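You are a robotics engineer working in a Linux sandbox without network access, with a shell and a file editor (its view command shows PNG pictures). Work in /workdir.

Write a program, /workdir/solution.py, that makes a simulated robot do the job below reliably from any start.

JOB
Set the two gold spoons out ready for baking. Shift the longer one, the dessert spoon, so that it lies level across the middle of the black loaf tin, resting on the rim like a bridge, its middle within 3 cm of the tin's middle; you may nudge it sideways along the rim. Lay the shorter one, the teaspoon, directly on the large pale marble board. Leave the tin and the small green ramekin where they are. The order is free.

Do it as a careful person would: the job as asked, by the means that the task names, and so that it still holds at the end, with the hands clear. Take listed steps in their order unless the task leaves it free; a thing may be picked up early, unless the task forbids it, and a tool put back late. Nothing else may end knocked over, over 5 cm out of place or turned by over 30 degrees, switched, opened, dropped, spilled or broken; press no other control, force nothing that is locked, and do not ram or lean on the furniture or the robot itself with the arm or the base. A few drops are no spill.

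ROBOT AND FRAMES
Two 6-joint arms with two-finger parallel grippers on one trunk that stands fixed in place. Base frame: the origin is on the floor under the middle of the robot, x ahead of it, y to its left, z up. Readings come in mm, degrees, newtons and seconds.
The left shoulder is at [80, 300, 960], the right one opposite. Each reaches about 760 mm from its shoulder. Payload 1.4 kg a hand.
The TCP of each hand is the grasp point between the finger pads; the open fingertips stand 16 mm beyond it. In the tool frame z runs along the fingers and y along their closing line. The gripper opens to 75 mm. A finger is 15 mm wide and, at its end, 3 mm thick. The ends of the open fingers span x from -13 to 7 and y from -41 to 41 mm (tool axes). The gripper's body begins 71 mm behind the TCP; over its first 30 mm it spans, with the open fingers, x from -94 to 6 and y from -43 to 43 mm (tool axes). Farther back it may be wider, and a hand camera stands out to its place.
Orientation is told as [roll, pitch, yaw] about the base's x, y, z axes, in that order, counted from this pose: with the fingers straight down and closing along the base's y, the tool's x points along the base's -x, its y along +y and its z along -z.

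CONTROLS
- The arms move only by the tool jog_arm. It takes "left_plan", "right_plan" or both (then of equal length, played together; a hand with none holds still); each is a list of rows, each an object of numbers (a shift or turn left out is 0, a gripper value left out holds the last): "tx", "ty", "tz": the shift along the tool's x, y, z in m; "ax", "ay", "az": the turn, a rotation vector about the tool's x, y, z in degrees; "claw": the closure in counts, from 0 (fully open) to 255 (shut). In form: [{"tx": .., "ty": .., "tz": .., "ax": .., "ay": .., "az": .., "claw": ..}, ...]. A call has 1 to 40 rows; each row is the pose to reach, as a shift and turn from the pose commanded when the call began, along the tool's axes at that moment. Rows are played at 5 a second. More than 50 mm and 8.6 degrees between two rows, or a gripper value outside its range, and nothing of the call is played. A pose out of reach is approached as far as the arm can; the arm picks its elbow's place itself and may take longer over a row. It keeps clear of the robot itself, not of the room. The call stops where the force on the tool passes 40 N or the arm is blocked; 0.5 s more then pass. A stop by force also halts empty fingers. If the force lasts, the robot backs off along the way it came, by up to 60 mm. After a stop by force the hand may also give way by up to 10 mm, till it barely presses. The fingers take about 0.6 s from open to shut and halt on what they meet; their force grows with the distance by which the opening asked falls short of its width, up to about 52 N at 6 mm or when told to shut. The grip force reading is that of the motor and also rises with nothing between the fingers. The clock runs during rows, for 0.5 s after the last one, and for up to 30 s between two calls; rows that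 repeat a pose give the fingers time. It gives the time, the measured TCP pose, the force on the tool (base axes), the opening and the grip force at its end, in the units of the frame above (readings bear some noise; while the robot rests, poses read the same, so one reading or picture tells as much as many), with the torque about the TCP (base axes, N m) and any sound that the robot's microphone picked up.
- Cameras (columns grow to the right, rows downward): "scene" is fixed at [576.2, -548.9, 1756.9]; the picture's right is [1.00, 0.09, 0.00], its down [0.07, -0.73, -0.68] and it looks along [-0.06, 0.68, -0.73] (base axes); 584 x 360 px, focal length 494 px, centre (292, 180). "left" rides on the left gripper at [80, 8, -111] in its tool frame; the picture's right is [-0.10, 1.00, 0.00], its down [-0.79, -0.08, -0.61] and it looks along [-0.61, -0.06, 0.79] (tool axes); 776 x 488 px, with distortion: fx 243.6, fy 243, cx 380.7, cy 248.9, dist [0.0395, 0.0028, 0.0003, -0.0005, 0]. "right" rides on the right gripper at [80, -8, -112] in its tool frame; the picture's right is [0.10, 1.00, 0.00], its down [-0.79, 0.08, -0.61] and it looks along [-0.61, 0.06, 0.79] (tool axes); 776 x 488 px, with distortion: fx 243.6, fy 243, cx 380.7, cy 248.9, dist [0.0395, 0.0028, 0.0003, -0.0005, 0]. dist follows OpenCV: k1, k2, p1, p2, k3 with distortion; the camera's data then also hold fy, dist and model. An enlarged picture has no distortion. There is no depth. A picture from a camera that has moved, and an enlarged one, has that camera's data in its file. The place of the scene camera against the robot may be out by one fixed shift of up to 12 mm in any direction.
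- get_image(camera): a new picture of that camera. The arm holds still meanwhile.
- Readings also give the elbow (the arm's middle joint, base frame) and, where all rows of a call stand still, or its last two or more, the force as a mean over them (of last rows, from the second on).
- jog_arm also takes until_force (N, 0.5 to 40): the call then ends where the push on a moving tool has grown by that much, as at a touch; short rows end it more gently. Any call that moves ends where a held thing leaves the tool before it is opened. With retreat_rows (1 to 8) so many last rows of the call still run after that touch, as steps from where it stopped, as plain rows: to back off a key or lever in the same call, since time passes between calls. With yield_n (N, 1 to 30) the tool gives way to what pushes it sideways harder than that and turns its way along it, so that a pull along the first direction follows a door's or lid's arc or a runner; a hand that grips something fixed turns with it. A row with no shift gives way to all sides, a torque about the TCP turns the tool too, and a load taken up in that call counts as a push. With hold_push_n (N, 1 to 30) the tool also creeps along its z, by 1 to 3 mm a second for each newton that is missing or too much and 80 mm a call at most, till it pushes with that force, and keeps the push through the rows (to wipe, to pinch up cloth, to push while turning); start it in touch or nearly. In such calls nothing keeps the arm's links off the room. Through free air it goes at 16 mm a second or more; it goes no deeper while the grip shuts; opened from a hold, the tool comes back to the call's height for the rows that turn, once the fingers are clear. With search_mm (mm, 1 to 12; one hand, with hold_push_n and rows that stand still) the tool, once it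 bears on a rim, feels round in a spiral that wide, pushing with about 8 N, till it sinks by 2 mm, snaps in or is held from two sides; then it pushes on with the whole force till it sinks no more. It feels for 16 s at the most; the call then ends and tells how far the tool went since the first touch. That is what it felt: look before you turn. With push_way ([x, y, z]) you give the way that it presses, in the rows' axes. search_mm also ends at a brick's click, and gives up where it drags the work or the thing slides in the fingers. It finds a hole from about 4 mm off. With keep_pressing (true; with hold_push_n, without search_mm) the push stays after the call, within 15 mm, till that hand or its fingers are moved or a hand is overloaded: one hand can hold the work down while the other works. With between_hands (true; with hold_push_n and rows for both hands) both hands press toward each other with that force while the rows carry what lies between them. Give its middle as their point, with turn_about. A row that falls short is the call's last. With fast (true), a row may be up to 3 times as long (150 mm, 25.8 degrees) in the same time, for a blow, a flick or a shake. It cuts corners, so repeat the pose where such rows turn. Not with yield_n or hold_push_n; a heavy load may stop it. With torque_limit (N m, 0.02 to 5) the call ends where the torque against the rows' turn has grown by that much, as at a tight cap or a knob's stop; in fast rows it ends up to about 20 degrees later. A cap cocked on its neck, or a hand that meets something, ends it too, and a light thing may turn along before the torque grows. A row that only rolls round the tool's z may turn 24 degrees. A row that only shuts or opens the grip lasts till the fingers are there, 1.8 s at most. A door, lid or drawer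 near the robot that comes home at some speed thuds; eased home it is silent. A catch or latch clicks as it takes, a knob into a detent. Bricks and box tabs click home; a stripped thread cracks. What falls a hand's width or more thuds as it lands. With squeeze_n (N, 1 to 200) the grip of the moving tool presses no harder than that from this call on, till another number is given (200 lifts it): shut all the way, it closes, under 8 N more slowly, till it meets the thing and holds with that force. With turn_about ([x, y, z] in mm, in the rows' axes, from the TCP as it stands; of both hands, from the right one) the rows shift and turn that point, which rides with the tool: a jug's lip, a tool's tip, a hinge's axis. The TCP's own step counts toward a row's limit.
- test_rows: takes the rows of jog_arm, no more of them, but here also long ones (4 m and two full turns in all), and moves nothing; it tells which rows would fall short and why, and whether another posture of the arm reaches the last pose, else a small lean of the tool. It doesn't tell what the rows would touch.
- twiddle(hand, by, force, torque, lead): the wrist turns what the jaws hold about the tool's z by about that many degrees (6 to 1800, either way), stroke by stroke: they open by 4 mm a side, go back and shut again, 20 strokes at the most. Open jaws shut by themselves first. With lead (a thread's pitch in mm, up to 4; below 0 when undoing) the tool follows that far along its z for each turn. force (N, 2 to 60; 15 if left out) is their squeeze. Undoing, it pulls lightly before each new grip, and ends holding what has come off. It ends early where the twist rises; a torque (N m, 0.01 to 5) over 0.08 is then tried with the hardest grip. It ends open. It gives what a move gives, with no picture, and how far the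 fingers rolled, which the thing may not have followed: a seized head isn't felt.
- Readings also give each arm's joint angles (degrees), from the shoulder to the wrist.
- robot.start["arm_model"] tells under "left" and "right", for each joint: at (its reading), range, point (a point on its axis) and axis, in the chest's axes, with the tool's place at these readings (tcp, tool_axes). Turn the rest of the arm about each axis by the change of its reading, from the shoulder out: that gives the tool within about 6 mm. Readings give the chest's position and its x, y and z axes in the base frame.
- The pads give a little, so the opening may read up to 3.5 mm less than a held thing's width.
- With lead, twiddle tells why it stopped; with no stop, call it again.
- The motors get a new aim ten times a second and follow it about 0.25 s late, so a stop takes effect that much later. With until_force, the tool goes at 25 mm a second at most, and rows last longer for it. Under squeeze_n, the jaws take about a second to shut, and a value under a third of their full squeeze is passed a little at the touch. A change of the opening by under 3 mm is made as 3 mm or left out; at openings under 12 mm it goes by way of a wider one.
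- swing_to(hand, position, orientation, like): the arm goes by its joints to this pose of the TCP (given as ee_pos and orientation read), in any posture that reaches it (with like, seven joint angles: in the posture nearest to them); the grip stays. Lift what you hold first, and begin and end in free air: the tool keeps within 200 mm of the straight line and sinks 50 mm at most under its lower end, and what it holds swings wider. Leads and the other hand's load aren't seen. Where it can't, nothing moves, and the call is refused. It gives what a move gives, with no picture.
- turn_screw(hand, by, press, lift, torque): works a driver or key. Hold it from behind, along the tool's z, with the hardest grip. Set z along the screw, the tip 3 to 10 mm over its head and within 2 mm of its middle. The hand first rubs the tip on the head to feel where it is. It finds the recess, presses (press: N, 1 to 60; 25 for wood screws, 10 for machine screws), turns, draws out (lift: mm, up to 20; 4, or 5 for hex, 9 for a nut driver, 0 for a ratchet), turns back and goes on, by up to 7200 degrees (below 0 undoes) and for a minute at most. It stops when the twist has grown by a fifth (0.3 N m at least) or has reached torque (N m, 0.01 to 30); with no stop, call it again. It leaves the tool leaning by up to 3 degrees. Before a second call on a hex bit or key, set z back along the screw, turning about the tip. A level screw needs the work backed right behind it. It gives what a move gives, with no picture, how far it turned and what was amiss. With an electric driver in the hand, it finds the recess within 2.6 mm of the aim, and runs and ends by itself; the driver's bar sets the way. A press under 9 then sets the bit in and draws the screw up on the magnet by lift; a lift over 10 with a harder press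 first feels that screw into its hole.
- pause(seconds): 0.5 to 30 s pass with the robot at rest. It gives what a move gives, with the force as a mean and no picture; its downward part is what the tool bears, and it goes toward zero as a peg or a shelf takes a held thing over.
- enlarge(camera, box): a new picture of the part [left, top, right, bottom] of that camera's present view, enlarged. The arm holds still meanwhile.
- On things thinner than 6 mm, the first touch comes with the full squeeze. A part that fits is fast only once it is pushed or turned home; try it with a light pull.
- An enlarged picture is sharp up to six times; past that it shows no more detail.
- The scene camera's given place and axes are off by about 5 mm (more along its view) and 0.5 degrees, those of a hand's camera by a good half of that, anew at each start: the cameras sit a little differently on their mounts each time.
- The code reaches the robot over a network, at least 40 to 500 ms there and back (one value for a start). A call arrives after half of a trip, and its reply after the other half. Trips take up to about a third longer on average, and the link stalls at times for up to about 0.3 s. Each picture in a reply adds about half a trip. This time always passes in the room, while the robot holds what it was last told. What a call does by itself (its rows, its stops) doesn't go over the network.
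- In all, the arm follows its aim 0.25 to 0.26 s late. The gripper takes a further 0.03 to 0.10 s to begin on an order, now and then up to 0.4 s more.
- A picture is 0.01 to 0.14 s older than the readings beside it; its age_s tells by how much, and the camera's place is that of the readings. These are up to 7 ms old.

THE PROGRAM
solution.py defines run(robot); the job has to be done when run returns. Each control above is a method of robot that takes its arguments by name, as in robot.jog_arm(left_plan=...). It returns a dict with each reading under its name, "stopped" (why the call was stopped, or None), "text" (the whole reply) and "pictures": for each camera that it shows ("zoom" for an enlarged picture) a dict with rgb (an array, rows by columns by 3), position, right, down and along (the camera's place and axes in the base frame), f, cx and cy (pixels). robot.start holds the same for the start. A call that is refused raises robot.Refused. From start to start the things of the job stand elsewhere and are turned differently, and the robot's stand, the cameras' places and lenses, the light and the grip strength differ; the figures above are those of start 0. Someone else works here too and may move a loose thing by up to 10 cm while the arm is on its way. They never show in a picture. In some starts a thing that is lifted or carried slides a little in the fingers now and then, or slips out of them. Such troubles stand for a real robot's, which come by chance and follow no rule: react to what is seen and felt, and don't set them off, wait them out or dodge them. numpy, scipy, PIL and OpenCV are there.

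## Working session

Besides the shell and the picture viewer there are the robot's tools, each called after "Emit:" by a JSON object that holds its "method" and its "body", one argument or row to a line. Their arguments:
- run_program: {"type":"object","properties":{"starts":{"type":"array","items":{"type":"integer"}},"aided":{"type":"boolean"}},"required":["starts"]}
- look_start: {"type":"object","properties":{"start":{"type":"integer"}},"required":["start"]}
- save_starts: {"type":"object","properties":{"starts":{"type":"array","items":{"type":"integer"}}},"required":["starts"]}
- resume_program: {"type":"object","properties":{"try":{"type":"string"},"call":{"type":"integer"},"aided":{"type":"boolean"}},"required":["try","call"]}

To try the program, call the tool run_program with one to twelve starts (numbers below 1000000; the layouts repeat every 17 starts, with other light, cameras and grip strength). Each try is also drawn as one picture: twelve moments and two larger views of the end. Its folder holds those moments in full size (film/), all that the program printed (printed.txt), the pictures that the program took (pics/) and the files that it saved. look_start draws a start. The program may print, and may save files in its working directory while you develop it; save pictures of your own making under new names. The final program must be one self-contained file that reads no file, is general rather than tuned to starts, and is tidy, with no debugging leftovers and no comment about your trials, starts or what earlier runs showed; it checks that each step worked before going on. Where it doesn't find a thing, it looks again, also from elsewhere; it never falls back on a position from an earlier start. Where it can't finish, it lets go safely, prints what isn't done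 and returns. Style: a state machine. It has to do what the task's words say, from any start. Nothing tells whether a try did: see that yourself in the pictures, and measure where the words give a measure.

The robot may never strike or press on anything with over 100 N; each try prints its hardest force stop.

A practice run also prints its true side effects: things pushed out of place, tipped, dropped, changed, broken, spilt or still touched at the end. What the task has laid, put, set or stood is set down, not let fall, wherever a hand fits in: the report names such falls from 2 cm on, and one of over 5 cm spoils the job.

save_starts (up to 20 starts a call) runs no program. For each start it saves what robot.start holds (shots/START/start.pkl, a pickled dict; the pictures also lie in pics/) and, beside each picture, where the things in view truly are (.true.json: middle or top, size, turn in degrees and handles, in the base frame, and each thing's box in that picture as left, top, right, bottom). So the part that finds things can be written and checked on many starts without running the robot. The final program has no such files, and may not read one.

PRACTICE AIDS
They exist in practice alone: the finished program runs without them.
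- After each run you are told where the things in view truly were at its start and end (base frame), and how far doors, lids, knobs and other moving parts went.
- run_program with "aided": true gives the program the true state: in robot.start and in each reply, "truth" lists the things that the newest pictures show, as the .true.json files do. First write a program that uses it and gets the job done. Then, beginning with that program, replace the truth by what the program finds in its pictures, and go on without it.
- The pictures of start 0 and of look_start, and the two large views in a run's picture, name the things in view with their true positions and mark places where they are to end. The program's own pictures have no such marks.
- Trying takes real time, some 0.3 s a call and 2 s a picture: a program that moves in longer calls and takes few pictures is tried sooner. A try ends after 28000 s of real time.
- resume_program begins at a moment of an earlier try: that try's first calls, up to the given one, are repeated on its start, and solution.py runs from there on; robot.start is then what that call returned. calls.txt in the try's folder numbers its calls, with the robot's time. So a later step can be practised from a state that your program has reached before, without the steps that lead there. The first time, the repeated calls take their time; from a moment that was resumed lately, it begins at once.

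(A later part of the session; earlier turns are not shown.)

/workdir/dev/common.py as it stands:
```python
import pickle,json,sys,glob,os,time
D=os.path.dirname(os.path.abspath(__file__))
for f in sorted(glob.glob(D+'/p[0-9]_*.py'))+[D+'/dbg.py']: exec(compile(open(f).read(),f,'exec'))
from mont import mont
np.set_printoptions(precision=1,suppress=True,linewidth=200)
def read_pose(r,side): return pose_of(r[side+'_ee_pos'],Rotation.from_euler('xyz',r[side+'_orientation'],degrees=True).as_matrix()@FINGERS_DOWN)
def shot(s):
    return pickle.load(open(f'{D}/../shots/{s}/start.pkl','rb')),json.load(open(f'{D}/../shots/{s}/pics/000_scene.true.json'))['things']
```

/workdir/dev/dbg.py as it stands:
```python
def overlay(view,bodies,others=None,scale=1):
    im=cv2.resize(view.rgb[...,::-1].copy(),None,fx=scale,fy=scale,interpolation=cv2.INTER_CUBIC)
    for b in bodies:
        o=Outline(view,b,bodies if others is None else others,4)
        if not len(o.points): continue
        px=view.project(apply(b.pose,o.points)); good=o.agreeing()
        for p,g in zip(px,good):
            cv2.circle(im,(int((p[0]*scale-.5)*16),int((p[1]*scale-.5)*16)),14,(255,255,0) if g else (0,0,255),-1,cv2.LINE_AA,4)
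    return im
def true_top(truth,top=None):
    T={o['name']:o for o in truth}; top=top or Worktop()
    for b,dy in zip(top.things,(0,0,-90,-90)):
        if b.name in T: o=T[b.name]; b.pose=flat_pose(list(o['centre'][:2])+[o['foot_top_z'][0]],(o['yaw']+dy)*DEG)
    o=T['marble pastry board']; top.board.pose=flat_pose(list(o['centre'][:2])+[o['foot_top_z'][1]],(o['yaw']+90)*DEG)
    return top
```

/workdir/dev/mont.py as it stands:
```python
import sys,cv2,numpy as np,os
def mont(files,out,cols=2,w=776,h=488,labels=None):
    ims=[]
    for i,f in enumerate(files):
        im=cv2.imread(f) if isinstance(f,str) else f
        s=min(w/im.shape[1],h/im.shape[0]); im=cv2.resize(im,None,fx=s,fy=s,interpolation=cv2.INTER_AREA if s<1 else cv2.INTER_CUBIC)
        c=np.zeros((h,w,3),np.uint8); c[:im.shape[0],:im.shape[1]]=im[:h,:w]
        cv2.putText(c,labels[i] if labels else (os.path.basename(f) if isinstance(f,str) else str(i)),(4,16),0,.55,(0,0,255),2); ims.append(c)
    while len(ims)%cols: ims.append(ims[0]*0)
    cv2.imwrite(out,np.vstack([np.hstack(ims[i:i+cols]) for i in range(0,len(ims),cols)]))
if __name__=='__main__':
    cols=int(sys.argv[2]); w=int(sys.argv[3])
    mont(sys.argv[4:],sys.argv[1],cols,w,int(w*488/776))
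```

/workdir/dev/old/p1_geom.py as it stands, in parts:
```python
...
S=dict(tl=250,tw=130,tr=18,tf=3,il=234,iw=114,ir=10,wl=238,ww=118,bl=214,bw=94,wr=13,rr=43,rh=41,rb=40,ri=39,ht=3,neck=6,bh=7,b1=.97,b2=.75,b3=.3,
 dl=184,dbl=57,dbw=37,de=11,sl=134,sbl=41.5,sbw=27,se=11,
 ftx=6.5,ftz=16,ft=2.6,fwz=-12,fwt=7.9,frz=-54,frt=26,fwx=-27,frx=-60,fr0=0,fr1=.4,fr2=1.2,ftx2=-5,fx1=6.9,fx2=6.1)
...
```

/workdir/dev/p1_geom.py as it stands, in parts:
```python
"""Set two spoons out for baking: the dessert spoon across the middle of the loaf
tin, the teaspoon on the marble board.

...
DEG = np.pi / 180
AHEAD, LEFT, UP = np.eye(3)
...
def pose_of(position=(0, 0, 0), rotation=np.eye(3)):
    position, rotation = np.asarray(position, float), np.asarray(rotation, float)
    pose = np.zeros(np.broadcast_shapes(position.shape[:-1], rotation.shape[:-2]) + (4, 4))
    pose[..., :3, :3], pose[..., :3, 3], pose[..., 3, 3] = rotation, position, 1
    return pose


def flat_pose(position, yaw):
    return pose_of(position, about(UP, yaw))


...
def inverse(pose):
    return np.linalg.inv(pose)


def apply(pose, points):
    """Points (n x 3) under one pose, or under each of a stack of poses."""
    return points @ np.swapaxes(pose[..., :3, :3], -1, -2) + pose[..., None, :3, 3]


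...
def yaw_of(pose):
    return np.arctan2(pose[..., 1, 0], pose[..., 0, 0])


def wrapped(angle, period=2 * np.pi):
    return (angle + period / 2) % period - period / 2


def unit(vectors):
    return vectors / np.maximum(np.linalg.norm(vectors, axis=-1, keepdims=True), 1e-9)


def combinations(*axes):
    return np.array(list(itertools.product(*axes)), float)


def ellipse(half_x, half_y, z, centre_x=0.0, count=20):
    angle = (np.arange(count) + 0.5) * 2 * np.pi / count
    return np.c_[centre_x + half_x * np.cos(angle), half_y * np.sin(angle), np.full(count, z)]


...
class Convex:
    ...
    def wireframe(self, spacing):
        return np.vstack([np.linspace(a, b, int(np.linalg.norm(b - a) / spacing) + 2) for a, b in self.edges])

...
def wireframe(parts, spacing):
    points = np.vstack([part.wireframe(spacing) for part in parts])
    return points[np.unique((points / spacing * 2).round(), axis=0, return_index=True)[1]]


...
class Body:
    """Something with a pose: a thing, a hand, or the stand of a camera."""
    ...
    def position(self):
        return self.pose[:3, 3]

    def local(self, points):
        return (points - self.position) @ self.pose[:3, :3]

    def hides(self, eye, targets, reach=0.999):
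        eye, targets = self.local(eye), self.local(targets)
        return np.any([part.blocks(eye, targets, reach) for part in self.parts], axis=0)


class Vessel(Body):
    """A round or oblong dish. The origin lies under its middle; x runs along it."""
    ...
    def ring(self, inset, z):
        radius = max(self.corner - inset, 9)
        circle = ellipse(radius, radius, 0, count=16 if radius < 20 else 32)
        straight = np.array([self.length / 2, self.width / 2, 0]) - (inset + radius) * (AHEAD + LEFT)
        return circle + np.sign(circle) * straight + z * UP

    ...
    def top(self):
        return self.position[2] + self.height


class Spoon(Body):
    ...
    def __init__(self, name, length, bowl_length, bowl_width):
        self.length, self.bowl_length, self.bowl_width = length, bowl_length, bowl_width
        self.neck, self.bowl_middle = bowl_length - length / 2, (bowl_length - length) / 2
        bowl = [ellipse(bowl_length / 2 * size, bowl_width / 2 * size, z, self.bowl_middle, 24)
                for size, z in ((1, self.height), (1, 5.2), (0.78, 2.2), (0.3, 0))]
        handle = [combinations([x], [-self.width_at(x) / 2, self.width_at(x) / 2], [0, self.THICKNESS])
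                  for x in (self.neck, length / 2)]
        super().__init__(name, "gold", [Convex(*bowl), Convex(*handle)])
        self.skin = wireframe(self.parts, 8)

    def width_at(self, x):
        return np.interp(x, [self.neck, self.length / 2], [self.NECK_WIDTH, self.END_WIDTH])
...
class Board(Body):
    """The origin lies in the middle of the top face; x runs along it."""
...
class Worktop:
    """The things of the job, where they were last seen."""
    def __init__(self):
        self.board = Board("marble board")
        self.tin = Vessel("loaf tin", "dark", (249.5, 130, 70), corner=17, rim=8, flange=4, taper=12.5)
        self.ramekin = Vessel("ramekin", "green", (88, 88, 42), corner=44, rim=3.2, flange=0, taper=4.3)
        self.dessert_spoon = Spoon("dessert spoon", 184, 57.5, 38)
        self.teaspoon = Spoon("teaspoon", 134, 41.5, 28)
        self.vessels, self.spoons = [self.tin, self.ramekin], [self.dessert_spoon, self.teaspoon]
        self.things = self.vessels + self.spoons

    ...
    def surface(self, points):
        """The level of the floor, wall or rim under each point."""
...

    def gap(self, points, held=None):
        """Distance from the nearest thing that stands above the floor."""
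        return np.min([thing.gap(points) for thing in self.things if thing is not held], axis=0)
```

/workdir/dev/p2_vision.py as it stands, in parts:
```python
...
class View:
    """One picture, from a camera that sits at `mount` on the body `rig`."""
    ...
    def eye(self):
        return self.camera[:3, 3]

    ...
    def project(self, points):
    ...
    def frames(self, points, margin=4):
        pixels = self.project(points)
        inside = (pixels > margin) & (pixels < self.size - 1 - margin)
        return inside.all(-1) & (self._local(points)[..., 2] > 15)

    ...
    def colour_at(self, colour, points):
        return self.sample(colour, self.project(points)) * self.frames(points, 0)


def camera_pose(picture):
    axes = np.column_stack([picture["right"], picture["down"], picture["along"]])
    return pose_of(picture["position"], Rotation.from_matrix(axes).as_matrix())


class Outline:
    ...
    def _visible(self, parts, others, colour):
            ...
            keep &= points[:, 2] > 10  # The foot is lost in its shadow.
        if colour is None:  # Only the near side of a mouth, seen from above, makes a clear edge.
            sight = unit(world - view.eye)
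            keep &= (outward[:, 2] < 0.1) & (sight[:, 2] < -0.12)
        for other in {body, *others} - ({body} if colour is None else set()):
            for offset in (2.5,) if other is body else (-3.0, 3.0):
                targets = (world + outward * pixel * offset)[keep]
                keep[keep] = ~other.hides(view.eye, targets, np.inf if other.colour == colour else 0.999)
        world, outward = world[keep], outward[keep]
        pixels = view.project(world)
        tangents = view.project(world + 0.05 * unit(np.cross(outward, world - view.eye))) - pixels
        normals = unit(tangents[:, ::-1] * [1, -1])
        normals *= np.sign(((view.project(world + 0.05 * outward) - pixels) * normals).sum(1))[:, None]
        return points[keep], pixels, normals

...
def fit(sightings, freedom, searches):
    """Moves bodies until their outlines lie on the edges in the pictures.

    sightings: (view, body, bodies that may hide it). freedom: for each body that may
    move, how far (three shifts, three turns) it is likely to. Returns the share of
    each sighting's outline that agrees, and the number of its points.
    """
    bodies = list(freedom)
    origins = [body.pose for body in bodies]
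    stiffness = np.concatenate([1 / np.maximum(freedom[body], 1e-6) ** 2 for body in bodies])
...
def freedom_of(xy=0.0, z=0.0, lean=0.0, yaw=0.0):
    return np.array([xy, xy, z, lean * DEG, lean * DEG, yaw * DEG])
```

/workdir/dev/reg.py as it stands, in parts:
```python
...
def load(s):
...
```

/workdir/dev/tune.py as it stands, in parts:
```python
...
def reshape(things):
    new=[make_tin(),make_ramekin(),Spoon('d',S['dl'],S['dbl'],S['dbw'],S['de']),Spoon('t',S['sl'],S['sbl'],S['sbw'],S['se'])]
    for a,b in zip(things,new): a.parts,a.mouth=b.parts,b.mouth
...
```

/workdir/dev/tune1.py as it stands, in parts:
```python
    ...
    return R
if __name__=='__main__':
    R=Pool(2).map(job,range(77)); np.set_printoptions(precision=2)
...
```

```bash
cd /workdir/dev && cat > p3_search.py <<'E'

# ----------------------------------------------------------------------------- search

WORKSPACE_MIDDLE = np.array([620.0, 0.0, 925.0])  # Before the robot, at about the height of a worktop.
WORKSPACE_HALF_SIZE = (380, 520)
CELL = 2.0
SURE, PLAUSIBLE = 0.72, 0.5  # Shares of an outline that agree with a picture.


def grid(half_size):
    """Level points around the origin; the first index runs along x."""
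    x, y = np.meshgrid(*(np.arange(-half, half + 1, CELL) for half in half_size), indexing="ij")
    return np.stack([x, y, 0 * x], -1)


def along_sight(view, points, z):
    """Where the lines of sight through the points meet the level z."""
    return view.eye + (points - view.eye) * np.expand_dims((z - view.eye[2]) / (points[..., 2] - view.eye[2]), -1)


def likely_poses(view, body, level, yaws):
    """The few upright poses at a level in which the body best covers its colour, edge on edge."""
    middle = np.r_[WORKSPACE_MIDDLE[:2], level]
    places = middle + grid(WORKSPACE_HALF_SIZE)
    tops = places + body.height * UP
    fill = view.colour_at("black" if body.colour == "dark" else body.colour, tops)
    slope = np.gradient(cv2.GaussianBlur(view.colour_at(body.colour, tops), (0, 0), 1))
    slope /= np.hypot(*slope) + 0.15
    if body.colour != "gold":
        slope *= maximum_filter(view.colour_at("gold", tops), 5) < 0.3
    edges = -np.gradient(slope[0], axis=0) - np.gradient(slope[1], axis=1)  # Sums to the slope round a patch.
    reach = int((body.length / 2 + 10) / CELL)

    def template(yaw):
        masks = []
        for part in body.parts if body.mouth is None else (body.parts[0], body.mouth):
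            seen = along_sight(view, apply(flat_pose(middle, yaw), part.points), level + body.height)
            corners = cv2.convexHull(np.rint((seen - middle)[:, 1::-1] / CELL + reach).astype(np.int32))
            masks.append(cv2.fillConvexPoly(np.zeros((2 * reach + 1,) * 2, np.float32), corners, 1))
        return sum(masks)

    evidence = 2 * edges / np.hypot(*np.gradient(template(0))).sum() + 0.5 * fill / template(0).sum()
    best, best_yaw = np.zeros_like(evidence), np.zeros_like(evidence)
    for yaw in yaws:
        score = cv2.filter2D(evidence, -1, template(yaw), borderType=cv2.BORDER_CONSTANT)
        best, best_yaw = np.maximum(score, best), np.where(score > best, yaw, best_yaw)
    peaks = np.argwhere((best == maximum_filter(best, 15)) & (best > 0.3))
    peaks = sorted(map(tuple, peaks), key=lambda peak: -best[peak])[:4]
    return [flat_pose(places[peak], best_yaw[peak]) for peak in peaks]


def level_poses(view, worktop, spoon, guess):
    """The spoon as seen in `guess`, on each level that could bear it."""
    board = worktop.board.position[2]
    levels = np.array([board - Board.THICKNESS, board, board + Vessel.FLOOR, worktop.ramekin.top, worktop.tin.top])
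    middles = along_sight(view, guess[:3, 3] + spoon.THICKNESS * UP, levels + spoon.THICKNESS)
    poses = pose_of(middles - spoon.THICKNESS * UP, guess[:3, :3])
    return poses[worktop.bears(spoon, poses, 2.5)]


def leaning_poses(view, worktop, spoon, guess):
    """The spoon as seen in `guess`, with one end up on something."""
    bowl = np.array([spoon.bowl_middle, 0, spoon.THICKNESS])
    seen = apply(guess, bowl[None])[0]
    height, slant = combinations(np.arange(-14, 100, 5), np.arange(-0.9, 1, 0.12)).T
    along = unit(guess[:3, 0] + np.outer(slant, unit(seen - view.eye)))
    across = unit(np.cross(UP, along))
    rotations = np.stack([along, across, np.cross(along, across)], -1)
    poses = pose_of(along_sight(view, seen, worktop.board.position[2] + height) - rotations @ bowl, rotations)
    return poses[worktop.bears(spoon, poses, 4.5) & (np.abs(along[:, 2]) > 0.09)]


def find_board(view, worktop, others):
    """Finds the rectangle under the vessels that has straight edges all round and none just inside."""
    board = worktop.board
    middle = np.mean([vessel.position for vessel in worktop.vessels], axis=0)
    cells = grid((480, 480))
    coarse = middle + cells[::3, ::3]
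    hidden = np.any([body.hides(view.eye, coarse.reshape(-1, 3)) for body in others], axis=0)
    hidden = maximum_filter(hidden.reshape(coarse.shape[:2]) | ~view.frames(coarse), 3)
    shown = cv2.resize(np.float32(~hidden), cells.shape[:2])
    shade = cv2.GaussianBlur(view.colour_at("dark", middle + cells), (0, 0), 0.7)
    half_size = np.array([board.length, board.width]) / 2
    half = (half_size / CELL).astype(int)
    best = -np.inf
    for yaw in np.arange(0, 180, 1.0) * DEG:
        frame = flat_pose(middle, yaw)
        feet = np.vstack([apply(inverse(frame) @ vessel.pose, vessel.ring(vessel.width / 4, 0))[:, :2]
                          for vessel in worktop.vessels])
        allowed = ((cells[..., :2] > feet.max(0) - half_size) & (cells[..., :2] < feet.min(0) + half_size)).all(-1)
        matrix = cv2.getRotationMatrix2D((len(cells) // 2,) * 2, -yaw / DEG, 1)
        turned, valid = (cv2.warpAffine(image, matrix, image.shape) for image in (shade, shown))
        score = np.where(allowed, 0, -np.inf)
        for axis in (0, 1):
            step = uniform_filter1d(np.gradient(turned, axis=axis) * valid, 21, 1 - axis)
            step = np.abs(step - uniform_filter1d(step, 9, axis))
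            line = uniform_filter1d(np.minimum(step / 0.012, 1), 2 * half[1 - axis], 1 - axis)
            nearby = maximum_filter1d(line, 9, axis)
            for sign in (-1, 1):
                score += np.roll(line, sign * half[axis], axis) - 0.7 * np.roll(nearby, sign * (half[axis] - 8), axis)
        peak = np.unravel_index(score.argmax(), score.shape)
        if score[peak] > best:
            best, board.pose = score[peak], frame @ pose_of(cells[peak])
    return best / 4


class Survey:
    """A search for all the things, which may go on from one camera to the next."""

    def __init__(self, worktop, hands):
        self.worktop, self.hands = worktop, hands
        self.found = []

    @property
    def missing(self):
        worktop = self.worktop
        return [thing for thing in (*worktop.vessels, worktop.board, *worktop.spoons) if thing not in self.found]

    @property
    def obstacles(self):
        return [thing for thing in self.found if thing.parts] + self.hands

    def search(self, view, close_up):
        """Looks in the view for what is missing. close_up(points) gives a better view of those points."""
        worktop = self.worktop
        for thing in self.missing:
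            if thing is worktop.board:
                around = np.vstack([vessel.position + ellipse(260, 260, 0) for vessel in worktop.vessels])
                found = self._noted(thing, find_board(close_up(around), worktop, self.obstacles)) > 0.05
            else:
                found = self.find(thing, view, close_up)
            if found:
                self.found.append(thing)
            elif thing not in worktop.spoons:
                break

    def _noted(self, thing, value):
        return value

    def find(self, thing, view, close_up):
        """Tries the likely places of a thing in turn, and leaves it where its outline agrees best."""
        best, best_pose = 0.0, thing.pose
        for guess in self._guesses(thing, view):
            near = close_up(apply(guess, np.vstack([part.points for part in thing.parts])))
            for poses, freedom in self._trials(thing, view, guess):
                for thing.pose in poses:
                    reach = np.clip(5 * near.focal[0] / np.linalg.norm(thing.position - near.eye), 4, 16)
                    others = [body for body in self.obstacles if body is not thing]
                    (share, count), = fit([(near, thing, others)], {thing: freedom}, np.geomspace(reach, 3, 5))
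                    if share * count / (count + 10) > best:
                        best, best_pose = share * count / (count + 10), thing.pose
                if best >= SURE:
                    thing.pose = best_pose
                    return self._noted(thing, best) > 0
        thing.pose = best_pose
        return self._noted(thing, best) >= PLAUSIBLE

    def _guesses(self, thing, view):
        worktop = self.worktop
        if thing is worktop.tin:
            return likely_poses(view, thing, WORKSPACE_MIDDLE[2], np.arange(0, 180, 2.5) * DEG)
        if thing is worktop.ramekin:
            return likely_poses(view, thing, worktop.tin.position[2], [0.0])
        return likely_poses(view, thing, worktop.ramekin.top, np.arange(0, 360, 4) * DEG)

    def _trials(self, thing, view, guess):
        """Groups of poses to start a fit from, the more usual first, each with its freedom."""
        if thing is self.worktop.tin:
            yield [guess], freedom_of(xy=20, z=20, yaw=4)
        elif thing is self.worktop.ramekin:
            yield [guess], freedom_of(xy=10)
        else:
            yield level_poses(view, self.worktop, thing, guess), freedom_of(xy=6, yaw=4)
            yield leaning_poses(view, self.worktop, thing, guess), freedom_of(xy=6, z=2, lean=3, yaw=5)


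class SceneCamera(Body):
    def __init__(self, robot):
        super().__init__("scene")
        self.robot, self.last = robot, None

    def view(self):
        picture = self.robot.get_image(camera=self.name)["pictures"][self.name]
        self.last = View(picture, self, camera_pose(picture))
        return self.last

    def close_up(self, points):
        size, pixels = self.last.size, self.last.project(points)
        half = size / 2 * np.clip(((np.ptp(pixels, axis=0) + 24) / size).max(), 1 / 5, 1)
        centre = np.clip((pixels.min(0) + pixels.max(0)) / 2, half, size - half)
        box = np.rint(np.r_[centre - half, centre + half]).astype(int).tolist()
        picture = self.robot.enlarge(camera=self.name, box=box)["pictures"]["zoom"]
        return View(picture, self, camera_pose(picture))

E
python3 - <<'E'
s=open('p1_geom.py').read()
s=s.replace('''    def gap(self, points, held=None):
        """Distance from the nearest thing''','''    def bears(self, spoon, poses, tolerance):
        """Whether the spoon would rest in these poses: touching on both sides of its middle, sunk in nowhere."""
        points = apply(poses, spoon.underside)
        heights = np.array_split(points[..., 2] - self.surface(points), 2, axis=-1)
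        return np.all([np.abs(half.min(-1)) < tolerance for half in heights], axis=0)

    def gap(self, points, held=None):
        """Distance from the nearest thing''')
s=s.replace('''        self.skin = wireframe(self.parts, 8)
''','''        self.skin = wireframe(self.parts, 8)
        self.underside = np.outer(np.arange(4 - length / 2, length / 2, 2), AHEAD)
''')
open('p1_geom.py','w').write(s)
s=open('p2_vision.py').read()
s=s.replace('''        world, outward = world[keep], outward[keep]
''','''        if body.colour != "gold":  # A spoon may lie here that has not been found yet.
            keep &= np.max([view.colour_at("gold", world + outward * pixel * offset) for offset in (-3, 3)], 0) < 0.4
        world, outward = world[keep], outward[keep]
''')
open('p2_vision.py','w').write(s)
E
cat > s1.py <<'E'
from common import *
from multiprocessing import Pool
cv2.setNumThreads(1)
def report(w,T,notes):
    off=w.tin.position-T.tin.position; o=f'off {off} '
    bad=False
    for n in ('tin','ramekin','board','dessert_spoon','teaspoon'):
        a,b=getattr(w,n),getattr(T,n); d=a.position-b.position-off; y=0 if n=='ramekin' else wrapped(yaw_of(a.pose)-yaw_of(b.pose),np.pi if n in('tin','board') else 2*np.pi)/DEG
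        b_=np.linalg.norm(d)>7 or abs(y)>2.5 or a.name not in notes; bad|=b_
        o+=f"|{'!' if b_ else ''}{n[:3]} {notes.get(a.name,0):.2f} {np.linalg.norm(d):.0f}mm {y:.1f}"
    return bad,o
def job(s):
    st,tr=shot(s); p=st['pictures']['scene']; T=true_top(tr); w=Worktop()
    v=View(p,Body('c'),camera_pose(p)); t=time.time(); S=Survey(w,[]); notes={}
    def n(th,x): notes[th.name]=x; return x
    S._noted=n; S.search(v,lambda p:v)
    bad,o=report(w,T,notes)
    return bad,f'{s} {o} {time.time()-t:.0f}s',notes
if __name__=='__main__':
    R=Pool(2).map(job,[int(a) for a in sys.argv[1:]] or range(77),1)
    for b,o,n in R:
        if b or len(R)<12: print(o)
    np.set_printoptions(precision=2)
    for k in R[0][2]: print(k,np.percentile([r[2].get(k,0) for r in R],[0,10,50,100]))
E
time python3 s1.py 0 1 3 15
```

```text
0 off [  1.9   0.1 -16.2] |tin 0.60 0mm -0.1|ram 0.77 4mm 0.0|boa 0.50 2mm -2.0|des 0.84 1mm -0.2|tea 0.71 3mm 1.1 10s
1 off [-7.5  1.1  5.9] |tin 0.90 0mm 0.2|ram 0.82 2mm 0.0|boa 0.47 6mm 1.0|des 0.81 0mm -0.1|tea 0.77 2mm 0.0 9s
3 off [6.9 0.9 9.2] |tin 0.83 0mm 0.6|ram 0.81 2mm 0.0|!boa 0.43 11mm 0.0|des 0.79 1mm 1.4|tea 0.75 2mm -0.4 9s
15 off [-20.1  -4.6  -5.9] |tin 0.76 0mm 0.4|ram 0.82 2mm 0.0|!boa 0.37 7mm -1.0|des 0.85 1mm 0.7|tea 0.79 2mm -0.0 9s
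loaf tin [0.6  0.65 0.8  0.9 ]
ramekin [0.77 0.78 0.81 0.82]
marble board [0.37 0.39 0.45 0.5 ]
dessert spoon [0.79 0.8  0.83 0.85]
teaspoon [0.71 0.72 0.76 0.79]
real	0m20.324s
user	0m37.311s
sys	0m0.494s
```

```bash
cd /workdir/dev && sed -i "s/{np.linalg.norm(d):.0f}mm {y:.1f}\"/{(d@b.pose[:3,:3]).round().astype(int) if b_ else round(np.linalg.norm(d))} {y:.1f}\"/" s1.py && time python3 s1.py
```

```text
2 off [ 1.1 -2.5 -0.2] |tin 0.73 0 0.5|ram 0.81 2 0.0|!boa 0.46 [6 8 0] 1.0|des 0.85 2 0.4|tea 0.71 3 -0.0 9s
3 off [6.9 0.9 9.2] |tin 0.83 0 0.6|ram 0.81 2 0.0|!boa 0.43 [-8  8  0] 0.0|des 0.79 1 1.4|tea 0.75 2 -0.4 9s
4 off [-5.4  4.9  7.8] |tin 0.76 0 -0.5|ram 0.80 1 0.0|!boa 0.45 [-2 10  0] -1.0|des 0.85 1 -0.8|tea 0.71 2 0.6 8s
6 off [ 5.2 -7.9 -6.2] |tin 0.92 0 -0.2|ram 0.82 3 0.0|!boa 0.44 [-7  5  0] 1.0|des 0.85 1 -0.5|tea 0.77 2 -0.7 9s
7 off [ 12.1   5.3 -10.3] |tin 0.77 0 -1.1|ram 0.74 5 0.0|!boa 0.41 [-8  4  0] -1.0|des 0.84 4 -1.8|tea 0.72 4 -1.4 9s
8 off [-2.7 -7.6 -4. ] |tin 0.88 0 0.6|ram 0.78 2 0.0|boa 0.37 2 1.0|!des 0.68 [ 1 -3  0] 2.5|tea 0.69 1 0.2 11s
11 off [19.5 -6.2 -0.6] |tin 0.82 0 1.1|ram 0.83 3 0.0|!boa 0.40 [-8  9  0] 1.0|des 0.72 5 0.3|tea 0.79 2 0.7 8s
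14 off [-10.8  -8.6  -2. ] |tin 0.82 0 0.5|ram 0.77 4 0.0|!boa 0.41 [-9  9  0] 1.0|des 0.85 1 0.3|!tea 0.69 [ 0 -1  0] -3.0 11s
15 off [-20.1  -4.6  -5.9] |tin 0.76 0 0.4|ram 0.82 2 0.0|!boa 0.37 [-1  7  0] -1.0|des 0.85 1 0.7|tea 0.79 2 -0.0 9s
19 off [ -7.1  -8.8 -10.7] |tin 0.76 0 0.2|ram 0.80 3 0.0|!boa 0.44 [5 7 0] 0.0|des 0.85 3 0.2|tea 0.77 3 0.3 9s
24 off [-8.3 -1.2 -2.6] |tin 0.82 0 0.1|ram 0.72 0 0.0|!boa 0.37 [-4  7  0] 0.0|des 0.85 1 0.0|tea 0.71 2 -1.5 9s
25 off [ 11.9   5.3 -11.7] |tin 0.85 0 0.1|ram 0.84 1 0.0|!boa 0.43 [-2  8  0] 0.0|des 0.86 0 0.1|tea 0.75 3 0.3 8s
26 off [ 3.6 -0.5 -5.3] |tin 0.89 0 0.5|ram 0.78 1 0.0|!boa 0.36 [  6 203   0] -3.0|des 0.84 2 0.8|tea 0.71 1 -0.1 8s
28 off [-0.6 13.2 -9.8] |tin 0.66 0 1.0|ram 0.66 4 0.0|!boa 0.50 [ 6 11  0] 0.0|des 0.80 3 -0.7|tea 0.70 1 0.7 8s
30 off [-0.2  9.7 -3.4] |tin 0.87 0 -0.4|ram 0.81 5 0.0|!boa 0.39 [-5  6  0] 0.0|des 0.80 0 -0.3|tea 0.65 3 -1.9 8s
31 off [2.4 3.6 3. ] |tin 0.90 0 0.8|ram 0.84 2 0.0|!boa 0.36 [-49   3   0] 0.0|des 0.81 1 0.5|tea 0.79 1 -0.1 8s
32 off [-11.8   5.7  -6.2] |tin 0.79 0 0.5|ram 0.81 4 0.0|!boa 0.37 [-4  7  0] -1.0|des 0.84 1 0.6|!tea 0.73 [-5  6  0] -3.0 8s
33 off [ 31.1 -43.4  -9.4] |tin 0.71 0 1.6|!ram 0.52 [  1 -35   0] 0.0|!boa 0.51 [-37  -4   0] -1.0|!des 0.39 [ 35 248 -28] 2.1|!tea 0.63 [  2 -35   0] 0.9 8s
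35 off [2.1 1.4 2.8] |tin 0.82 0 -0.8|ram 0.78 1 0.0|!boa 0.47 [ 4 10  0] 0.0|des 0.81 1 -0.1|tea 0.64 3 0.9 8s
36 off [-7.5  1.5  1.8] |tin 0.87 0 0.2|ram 0.79 1 0.0|!boa 0.44 [-5  6  0] 0.0|des 0.85 1 -0.0|tea 0.78 0 0.2 8s
37 off [-3.2  5.1 -0.6] |tin 0.88 0 0.1|ram 0.76 1 0.0|!boa 0.42 [-5  6  0] 1.0|des 0.73 2 0.8|tea 0.74 1 -0.7 8s
38 off [-15.   -4.8  -6.4] |tin 0.79 0 -0.0|ram 0.74 1 0.0|!boa 0.41 [3 8 0] 0.0|des 0.85 1 -0.6|tea 0.72 2 1.1 9s
42 off [11.6  2.4 -0. ] |tin 0.87 0 0.6|ram 0.79 1 0.0|!boa 0.35 [6 6 0] 1.0|des 0.86 2 0.8|tea 0.74 2 0.5 8s
43 off [ 7.9 -7.6 -7.8] |tin 0.87 0 -0.2|ram 0.77 2 0.0|boa 0.44 5 0.0|!des 0.62 [ 1 -2  0] -2.6|tea 0.67 3 -0.4 9s
44 off [ 1.4 -4.6  1.2] |tin 0.67 0 0.6|ram 0.79 1 0.0|!boa 0.47 [-2  7  0] 1.0|des 0.84 2 0.6|tea 0.71 2 -2.0 9s
46 off [  7.8   8.6 -10.4] |tin 0.79 0 0.3|ram 0.82 3 0.0|!boa 0.40 [-9  8  0] 0.0|des 0.74 3 0.1|tea 0.77 2 -0.1 9s
47 off [  8.3 -11.8  -6.4] |tin 0.86 0 0.7|ram 0.82 1 0.0|!boa 0.40 [-7  6  0] 1.0|des 0.82 4 1.3|tea 0.77 2 1.3 8s
48 off [ 6.5 -2.  -5. ] |tin 0.81 0 0.5|ram 0.81 1 0.0|!boa 0.40 [-9  6  0] 1.0|des 0.84 1 0.6|tea 0.77 1 -0.3 8s
51 off [-7.  -4.6 -2.7] |tin 0.82 0 -0.1|ram 0.74 2 0.0|!boa 0.54 [4 7 0] 0.0|des 0.84 2 -0.4|tea 0.65 5 -2.1 8s
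52 off [-15.5   6.9  -3.1] |tin 0.75 0 0.0|ram 0.80 4 0.0|!boa 0.44 [4 6 0] 0.0|des 0.83 1 0.4|tea 0.71 3 0.9 8s
54 off [10.2 12.3 -1. ] |tin 0.84 0 0.3|ram 0.78 1 0.0|!boa 0.36 [-7  6  0] 1.0|des 0.77 2 0.9|tea 0.67 2 -1.1 8s
56 off [-3.  -2.6 -8.3] |tin 0.84 0 -0.3|ram 0.73 3 0.0|!boa 0.46 [-9  3  0] 0.0|des 0.84 1 0.1|tea 0.65 3 1.4 8s
57 off [11.1  6.7  1.3] |tin 0.68 0 -0.3|ram 0.80 2 0.0|!boa 0.47 [-9  9  0] 0.0|des 0.83 1 -0.7|tea 0.71 3 -0.6 8s
59 off [-5.9 -0.9 -7.7] |tin 0.88 0 0.1|ram 0.81 1 0.0|!boa 0.44 [-6  4  0] -1.0|des 0.71 2 -0.2|tea 0.74 3 0.2 9s
61 off [-18.5   7.1  -5.8] |tin 0.86 0 0.0|ram 0.81 3 0.0|!boa 0.38 [-3 -7  0] -2.0|des 0.71 4 1.0|tea 0.72 3 -1.6 9s
62 off [ 8.1 -5.9  6.9] |tin 0.83 0 0.3|ram 0.76 2 0.0|!boa 0.48 [7 8 0] 0.0|des 0.84 2 0.4|tea 0.71 3 0.3 9s
63 off [-3.7 -5.7 -3.6] |tin 0.87 0 -0.7|ram 0.80 2 0.0|!boa 0.48 [-52   5   0] 0.0|des 0.74 3 -0.7|tea 0.74 3 -0.8 9s
64 off [-4.8 -4.4 -6.5] |tin 0.79 0 0.1|ram 0.69 6 0.0|!boa 0.44 [3 7 0] 0.0|des 0.72 3 -0.8|tea 0.62 2 -2.0 9s
68 off [ 5.5 -1.  -5.6] |tin 0.86 0 -0.6|ram 0.72 3 0.0|!boa 0.42 [ 30 209   0] -2.0|des 0.83 1 0.2|tea 0.71 2 1.1 9s
69 off [-2.3  3.6  1.2] |tin 0.73 0 0.0|ram 0.72 1 0.0|!boa 0.38 [5 7 0] 0.0|des 0.85 1 -0.0|tea 0.65 1 1.1 9s
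70 off [-5.5  4.3  5.9] |tin 0.82 0 0.4|ram 0.81 0 0.0|boa 0.43 5 1.0|!des 0.64 [-6 -5  0] 2.8|tea 0.72 1 0.5 9s
71 off [-1.5 15.  -4.1] |tin 0.86 0 -0.1|ram 0.76 1 0.0|!boa 0.41 [-8  6  0] 0.0|des 0.78 3 -0.4|tea 0.72 3 -0.9 9s
72 off [ 8.4 -9.2  0.2] |tin 0.71 0 -0.1|ram 0.78 2 0.0|!boa 0.43 [0 8 0] 0.0|des 0.83 3 0.0|tea 0.68 4 -2.3 9s
74 off [11.7  5.5  3.9] |tin 0.72 0 2.4|ram 0.76 3 0.0|!boa 0.39 [-6  8  0] 1.0|des 0.85 4 -0.4|tea 0.72 3 -1.3 9s
loaf tin [0.6  0.72 0.82 0.92]
ramekin [0.52 0.72 0.78 0.85]
marble board [0.32 0.37 0.43 0.54]
dessert spoon [0.39 0.7  0.8  0.86]
teaspoon [0.55 0.65 0.72 0.81]
real	5m37.236s
user	10m55.837s
sys	0m4.782s
```

```bash
cd /workdir/dev && cat > cache.py <<'E'
from common import *
out={}
for s in range(77):
    st,tr=shot(s); p=st['pictures']['scene']; T=true_top(tr); rig=Body('c',pose=camera_pose(p)); v=View(p,rig,pose_of())
    fit([(v,b,T.things) for b in T.things],{rig:freedom_of(15,15,.1,.3)},(14,10,7,5,3,3)); out[s]=rig.pose
pickle.dump(out,open('rigs.pkl','wb'))
E
python3 cache.py
python3 - <<'E'
s=open('p3_search.py').read()
a=s.index('        score = np.where(allowed, 0, -np.inf)'); b=s.index('        peak = np.unravel_index')
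s=s[:a]+'''        score = np.where(allowed, 0, -np.inf)
        for axis in (0, 1):
            step = np.abs(uniform_filter1d(np.gradient(turned, axis=axis) * valid, PB[0], 1 - axis))
            crest = (step - uniform_filter1d(step, PB[1], axis)) * (step == maximum_filter1d(step, 5, axis))
            line = maximum_filter1d(np.clip(crest / PB[2], 0, 1), 3, axis)
            line = uniform_filter1d(line, 2 * half[1 - axis], 1 - axis)
            score += np.roll(line, half[axis], axis) + np.roll(line, -half[axis], axis)
            score -= PB[3] * maximum_filter1d(line, 2 * half[axis] - 7, axis)
            score -= PB[4] * uniform_filter1d(line, 2 * half[axis] - 7, axis)
'''+s[b:]
s=s.replace("CELL = 2.0\n","CELL = 2.0\nPB=[21,9,.008,1,2]\n")
open('p3_search.py','w').write(s)
E
cat > b1.py <<'E'
from common import *
import common
from multiprocessing import Pool
cv2.setNumThreads(1)
RIG=pickle.load(open('rigs.pkl','rb'))
def job(a):
    s,pb=a; common.PB[:]=pb
    st,tr=shot(s); p=st['pictures']['scene']; T=true_top(tr); w=true_top(tr); v=View(p,Body('c',pose=RIG[s]),pose_of())
    q=find_board(v,w,w.vessels); d=T.board.local(w.board.position)
    return [d[0],d[1],wrapped(yaw_of(w.board.pose)-yaw_of(T.board.pose),np.pi)/DEG,q]
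if __name__=='__main__':
  for pb in eval(sys.argv[1]):
    R=np.array(Pool(2).map(job,[(s,pb) for s in range(77)])); e=np.hypot(R[:,0],R[:,1])
    print(pb,'median',np.median(R[:,:3],0),'p90',np.percentile(e,90).round(1),'q',np.percentile(R[:,3]*100,[0,10,50]),{int(s):R[s,:3].round().astype(int).tolist() for s in np.where(e>7)[0]},flush=True)
E
time python3 b1.py "[[21,9,.008,1,2]]"
```

```text
[21, 9, 0.008, 1, 2] median [-0.6 -0.1  0. ] p90 4.7 q [17.  26.9 39.4] {29: [7, -2, -1], 41: [6, 3, 0], 55: [5, 83, 6]}
real	4m5.281s
user	7m46.120s
sys	0m2.671s
```

```bash
cd /workdir/dev && python3 - <<'E'
s=open('p3_search.py').read()
a=s.index('def find_board'); b=s.index('class Survey')
s=s[:a]+'''def frame_evidence(shade, shown, span, length):
    """At each cell: signs of two edges along the second index, `span` apart, with no edge between them."""
    def mean(image, across, along):
        return cv2.blur(image, (along, across))

    def most(image, across):
        return cv2.dilate(image, np.ones((across, 1)))

    half = int(span / 2 / CELL)
    step = np.abs(mean(np.gradient(shade, axis=0) * shown, 1, 21))
    crest = (step - mean(step, 9, 1)) * (step == most(step, 5))
    line = mean(most(np.clip(crest / PB[0], 0, 1), 3), 1, int(length / CELL))
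    inside = PB[1] * most(line, 2 * half - 7) + PB[2] * mean(line, 2 * half - 7, 1)
    return np.roll(line, half, 0) + np.roll(line, -half, 0) - inside


def find_board(view, worktop, others):
    """Finds the rectangle under the vessels that has straight edges all round and none inside."""
    board = worktop.board
    middle = np.mean([vessel.position for vessel in worktop.vessels], axis=0)
    cells = grid((420, 420))
    coarse = middle + cells[::3, ::3]
    hidden = np.any([body.hides(view.eye, coarse.reshape(-1, 3)) for body in others], axis=0)
    hidden = maximum_filter(hidden.reshape(coarse.shape[:2]) | ~view.frames(coarse), 3)
    shown = cv2.resize(np.float32(~hidden), cells.shape[:2])
    shade = cv2.GaussianBlur(view.colour_at("dark", middle + cells), (0, 0), 0.7)
    feet = np.vstack([apply(vessel.pose, vessel.ring(vessel.width / 4, 0)) for vessel in worktop.vessels])
    best = -np.inf
    for yaw in np.arange(0, 180, 1.0):
        frame = flat_pose(middle, yaw * DEG)
        matrix = cv2.getRotationMatrix2D((len(cells) // 2,) * 2, -yaw, 1)
        turned, valid = (cv2.warpAffine(image, matrix, image.shape) for image in (shade, shown))
        score = frame_evidence(turned, valid, board.length, board.width) \\
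            + frame_evidence(turned.T, valid.T, board.width, board.length).T
        spread = np.abs(cells[:, :1, :1].ravel()[:, None, None] - apply(inverse(frame), feet)).max(1)
        score[~np.outer(spread[:, 0] < board.length / 2, spread[:, 1] < board.width / 2)] = -np.inf
        peak = np.unravel_index(score.argmax(), score.shape)
        if score[peak] > best:
            best, board.pose = score[peak], frame @ pose_of(cells[peak])
    return best / 4


'''+s[b:]
s=s.replace("PB=[21,9,.008,1,2]","PB=[.008,1,2]").replace("cells[:, :1, :1].ravel()[:, None, None]","cells[:, :1, :1]")
open('p3_search.py','w').write(s)
E
time python3 b1.py "[[.008,1,2],[.008,1.5,3],[.005,1,2],[.012,1,2],[.008,1,5]]"; python3 mont.py /tmp/all.png 2 780 ../shots/55/pics/000_scene.png ../shots/29/pics/000_scene.png
```

```text
[0.008, 1, 2] median [-0.6 -0.   0. ] p90 4.7 q [16.8 26.7 39.2] {29: [7, -2, -1], 41: [6, 3, 0], 55: [5, 83, 6]}
[0.008, 1.5, 3] median [-1.1  0.   0. ] p90 4.7 q [ 2.7 11.  25. ] {29: [7, -2, -1], 41: [6, 3, 0], 55: [5, 83, 6], 60: [-89, 45, -17]}
[0.005, 1, 2] median [-1.1 -0.   0. ] p90 4.7 q [11.7 21.4 35.1] {29: [-26, -3, -2], 41: [6, 3, 0], 55: [-6, 128, -38]}
[0.012, 1, 2] median [-0.6  0.   0. ] p90 4.9 q [20.1 29.4 41.2] {29: [7, -2, -1], 41: [6, 3, 0], 55: [5, 83, 6]}
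[0.008, 1, 5] median [-0.6 -0.   0. ] p90 4.7 q [ 3.1 11.7 26.3] {29: [7, -2, -1], 41: [6, 3, 0], 55: [5, 83, 6]}
real	6m21.425s
user	12m2.569s
sys	0m9.975s
```

View /tmp/all.png

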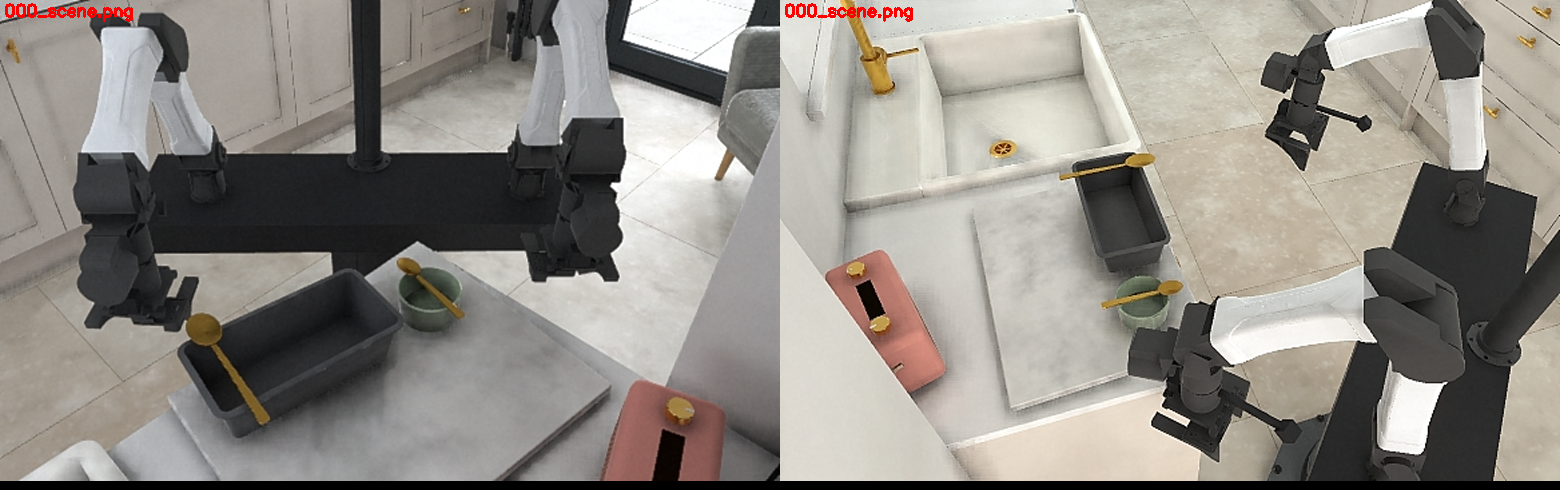

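```bash
cd /workdir/dev && python3 - <<'E'
s=open('p3_search.py').read()
s=s.replace('''    inside = PB[1] * most(line, 2 * half - 7) + PB[2] * mean(line, 2 * half - 7, 1)
    return np.roll(line, half, 0) + np.roll(line, -half, 0) - inside''','''    inside = most(line, 2 * half - 7) + 2 * mean(line, 2 * half - 7, 1)
    inside += PB[1] * mean(shown * (shade > PB[3]), 2 * half - 7, int(length / CELL))
    line += PB[2] * mean(1 - shown, 1, int(length / CELL))
    return np.roll(line, half, 0) + np.roll(line, -half, 0) - inside''').replace("PB=[.008,1,2]","PB=[.012,3,.25,1]")
open('p3_search.py','w').write(s)
E
time python3 b1.py "[[.012,3,.25,1],[.012,6,0,1],[.012,0,.35,1],[.012,6,.4,1.2]]"
```

```text
[0.012, 3, 0.25, 1] median [-1.1  0.   0. ] p90 5.7 q [16.2 32.2 45.2] {29: [-47, -1, -1], 41: [6, 3, 0], 46: [-43, 1, 0], 55: [14, 8, 7], 60: [-91, 46, -17]}
[0.012, 6, 0, 1] median [-1.1  0.1  0. ] p90 6.9 q [-5.9 21.6 37.8] {29: [-47, -1, -1], 41: [6, 3, 0], 46: [-19, 48, 87], 50: [-3, 101, 2], 54: [0, 85, 0], 55: [14, 8, 7], 60: [-89, 45, -17], 65: [-59, 1, 1]}
[0.012, 0, 0.35, 1] median [-0.6  0.   0. ] p90 5.2 q [29.8 40.3 48.7] {29: [7, -2, -1], 41: [6, 3, 0], 55: [14, 8, 7]}
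[0.012, 6, 0.4, 1.2] median [-1.1  0.   0. ] p90 6.0 q [11.3 32.9 48.6] {29: [-47, -1, -1], 41: [6, 3, 0], 46: [-43, 1, 0], 54: [0, 61, 0], 55: [14, 8, 7], 60: [-91, 46, -17]}
real	6m7.208s
user	11m37.350s
sys	0m7.051s
```

```bash
cd /workdir/dev && cat > t.py <<'E'
from common import *
RIG=pickle.load(open('rigs.pkl','rb'))
ims=[]
for s in (55,41):
    st,tr=shot(s); p=st['pictures']['scene']; top=true_top(tr)
    v=View(p,Body('c',pose=RIG[s]),pose_of())
    P=apply(top.board.pose,grid((290,230)).reshape(-1,3)).reshape(291,231,3)
    g=cv2.GaussianBlur(v.colour_at('dark',P),(0,0),.7); m=np.median(g)
    im=np.clip(140-(g-m)*260,0,255).astype(np.uint8); im=cv2.cvtColor(im,cv2.COLOR_GRAY2BGR)
    E=[]
    for sh in (g,g.T):
        step=np.abs(cv2.blur(np.gradient(sh,axis=0),(21,1))); crest=(step-cv2.blur(step,(1,9)))*(step==cv2.dilate(step,np.ones((5,1)))); E.append(np.clip(crest/.012,0,1))
    e=(np.stack([E[0]*0,E[0],E[1].T],-1)*255).astype(np.uint8)
    for i in (im,e):
        for a in(35,255):
            for b in(32,197): cv2.circle(i,(b,a),2,(255,128,0),-1)
        ims.append(i)
mont(ims,'/tmp/all.png',4,440,555,['55','','41',''])
E
python3 t.py
```

```text
(no output)
```

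View /tmp/all.png

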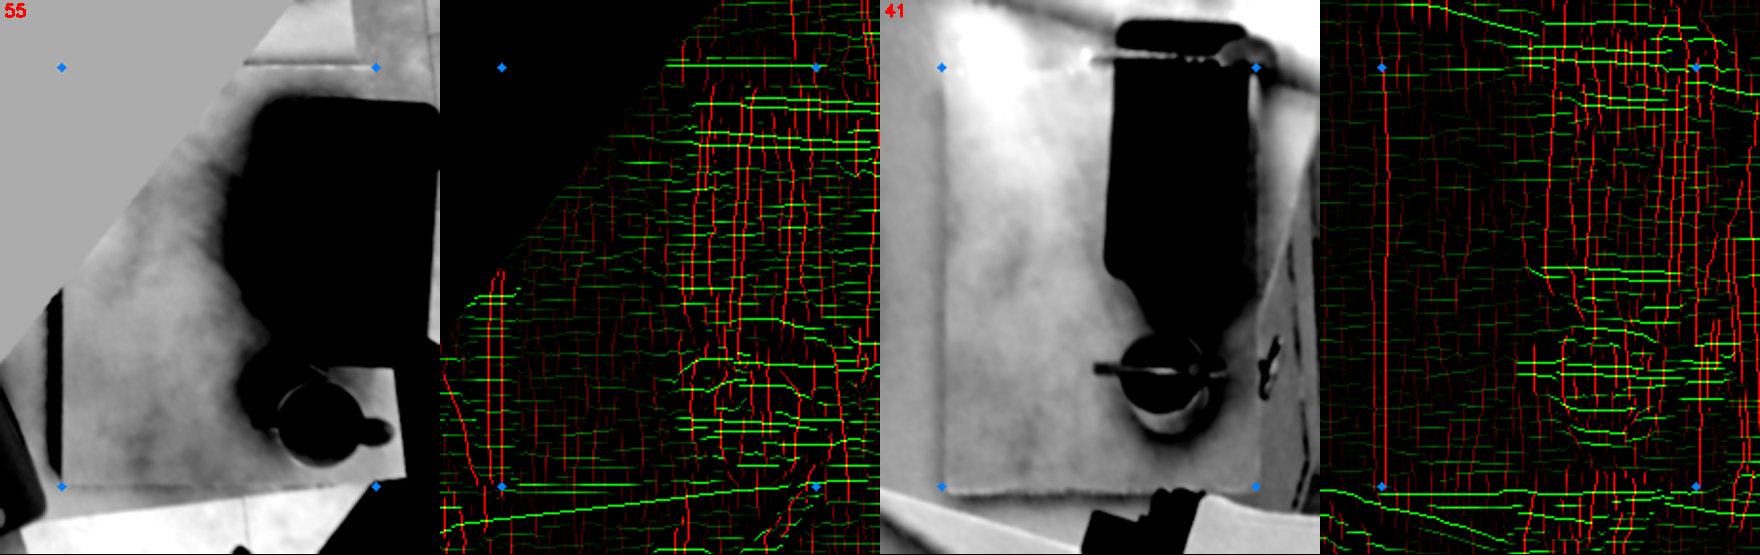

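```bash
cd /workdir/dev && python3 - <<'E'
s=open('p3_search.py').read()
a=s.index("    line = mean(most(np.clip"); b=s.index("def find_board")
s=s[:a]+'''    line = mean(most(np.clip(crest / PB[0], 0, 1), 3) * shown, 1, int(length / CELL))
    inside = most(line, 2 * half - 7) + 2 * mean(line, 2 * half - 7, 1)
    side = (line + PB[1] * PB[2]) / (mean(shown, 1, int(length / CELL)) + PB[1])
    side = np.minimum(side, PB[3])
    return np.roll(side, half, 0) + np.roll(side, -half, 0) - inside


'''+s[b:]
s=s.replace("PB=[.012,3,.25,1]","PB=[.012,.15,.3,1]")
open('p3_search.py','w').write(s)
E
time python3 b1.py "[[.012,.15,.3,1],[.012,.15,.3,.7],[.012,.3,.3,.7],[.008,.2,.35,.75]]"
```

```text
[0.012, 0.15, 0.3, 1] median [-1.1 -0.1  0. ] p90 4.6 q [27.3 38.9 46.5] {29: [-45, 1, 0], 41: [6, 3, 0], 46: [-43, 1, 0]}
[0.012, 0.15, 0.3, 0.7] median [-1.1 -0.   0. ] p90 4.1 q [24.5 32.  40.7] {29: [-45, 1, 0]}
[0.012, 0.3, 0.3, 0.7] median [-1.1 -0.1  0. ] p90 4.3 q [23.2 30.4 38.4] {29: [-45, 1, 0], 41: [8, 3, 0], 46: [-43, 1, 0]}
[0.008, 0.2, 0.35, 0.75] median [-1.1 -0.   0. ] p90 4.1 q [24.2 30.8 39.6] {29: [-45, 1, 0], 41: [8, 3, 0]}
real	5m36.616s
user	10m39.108s
sys	0m7.079s
```

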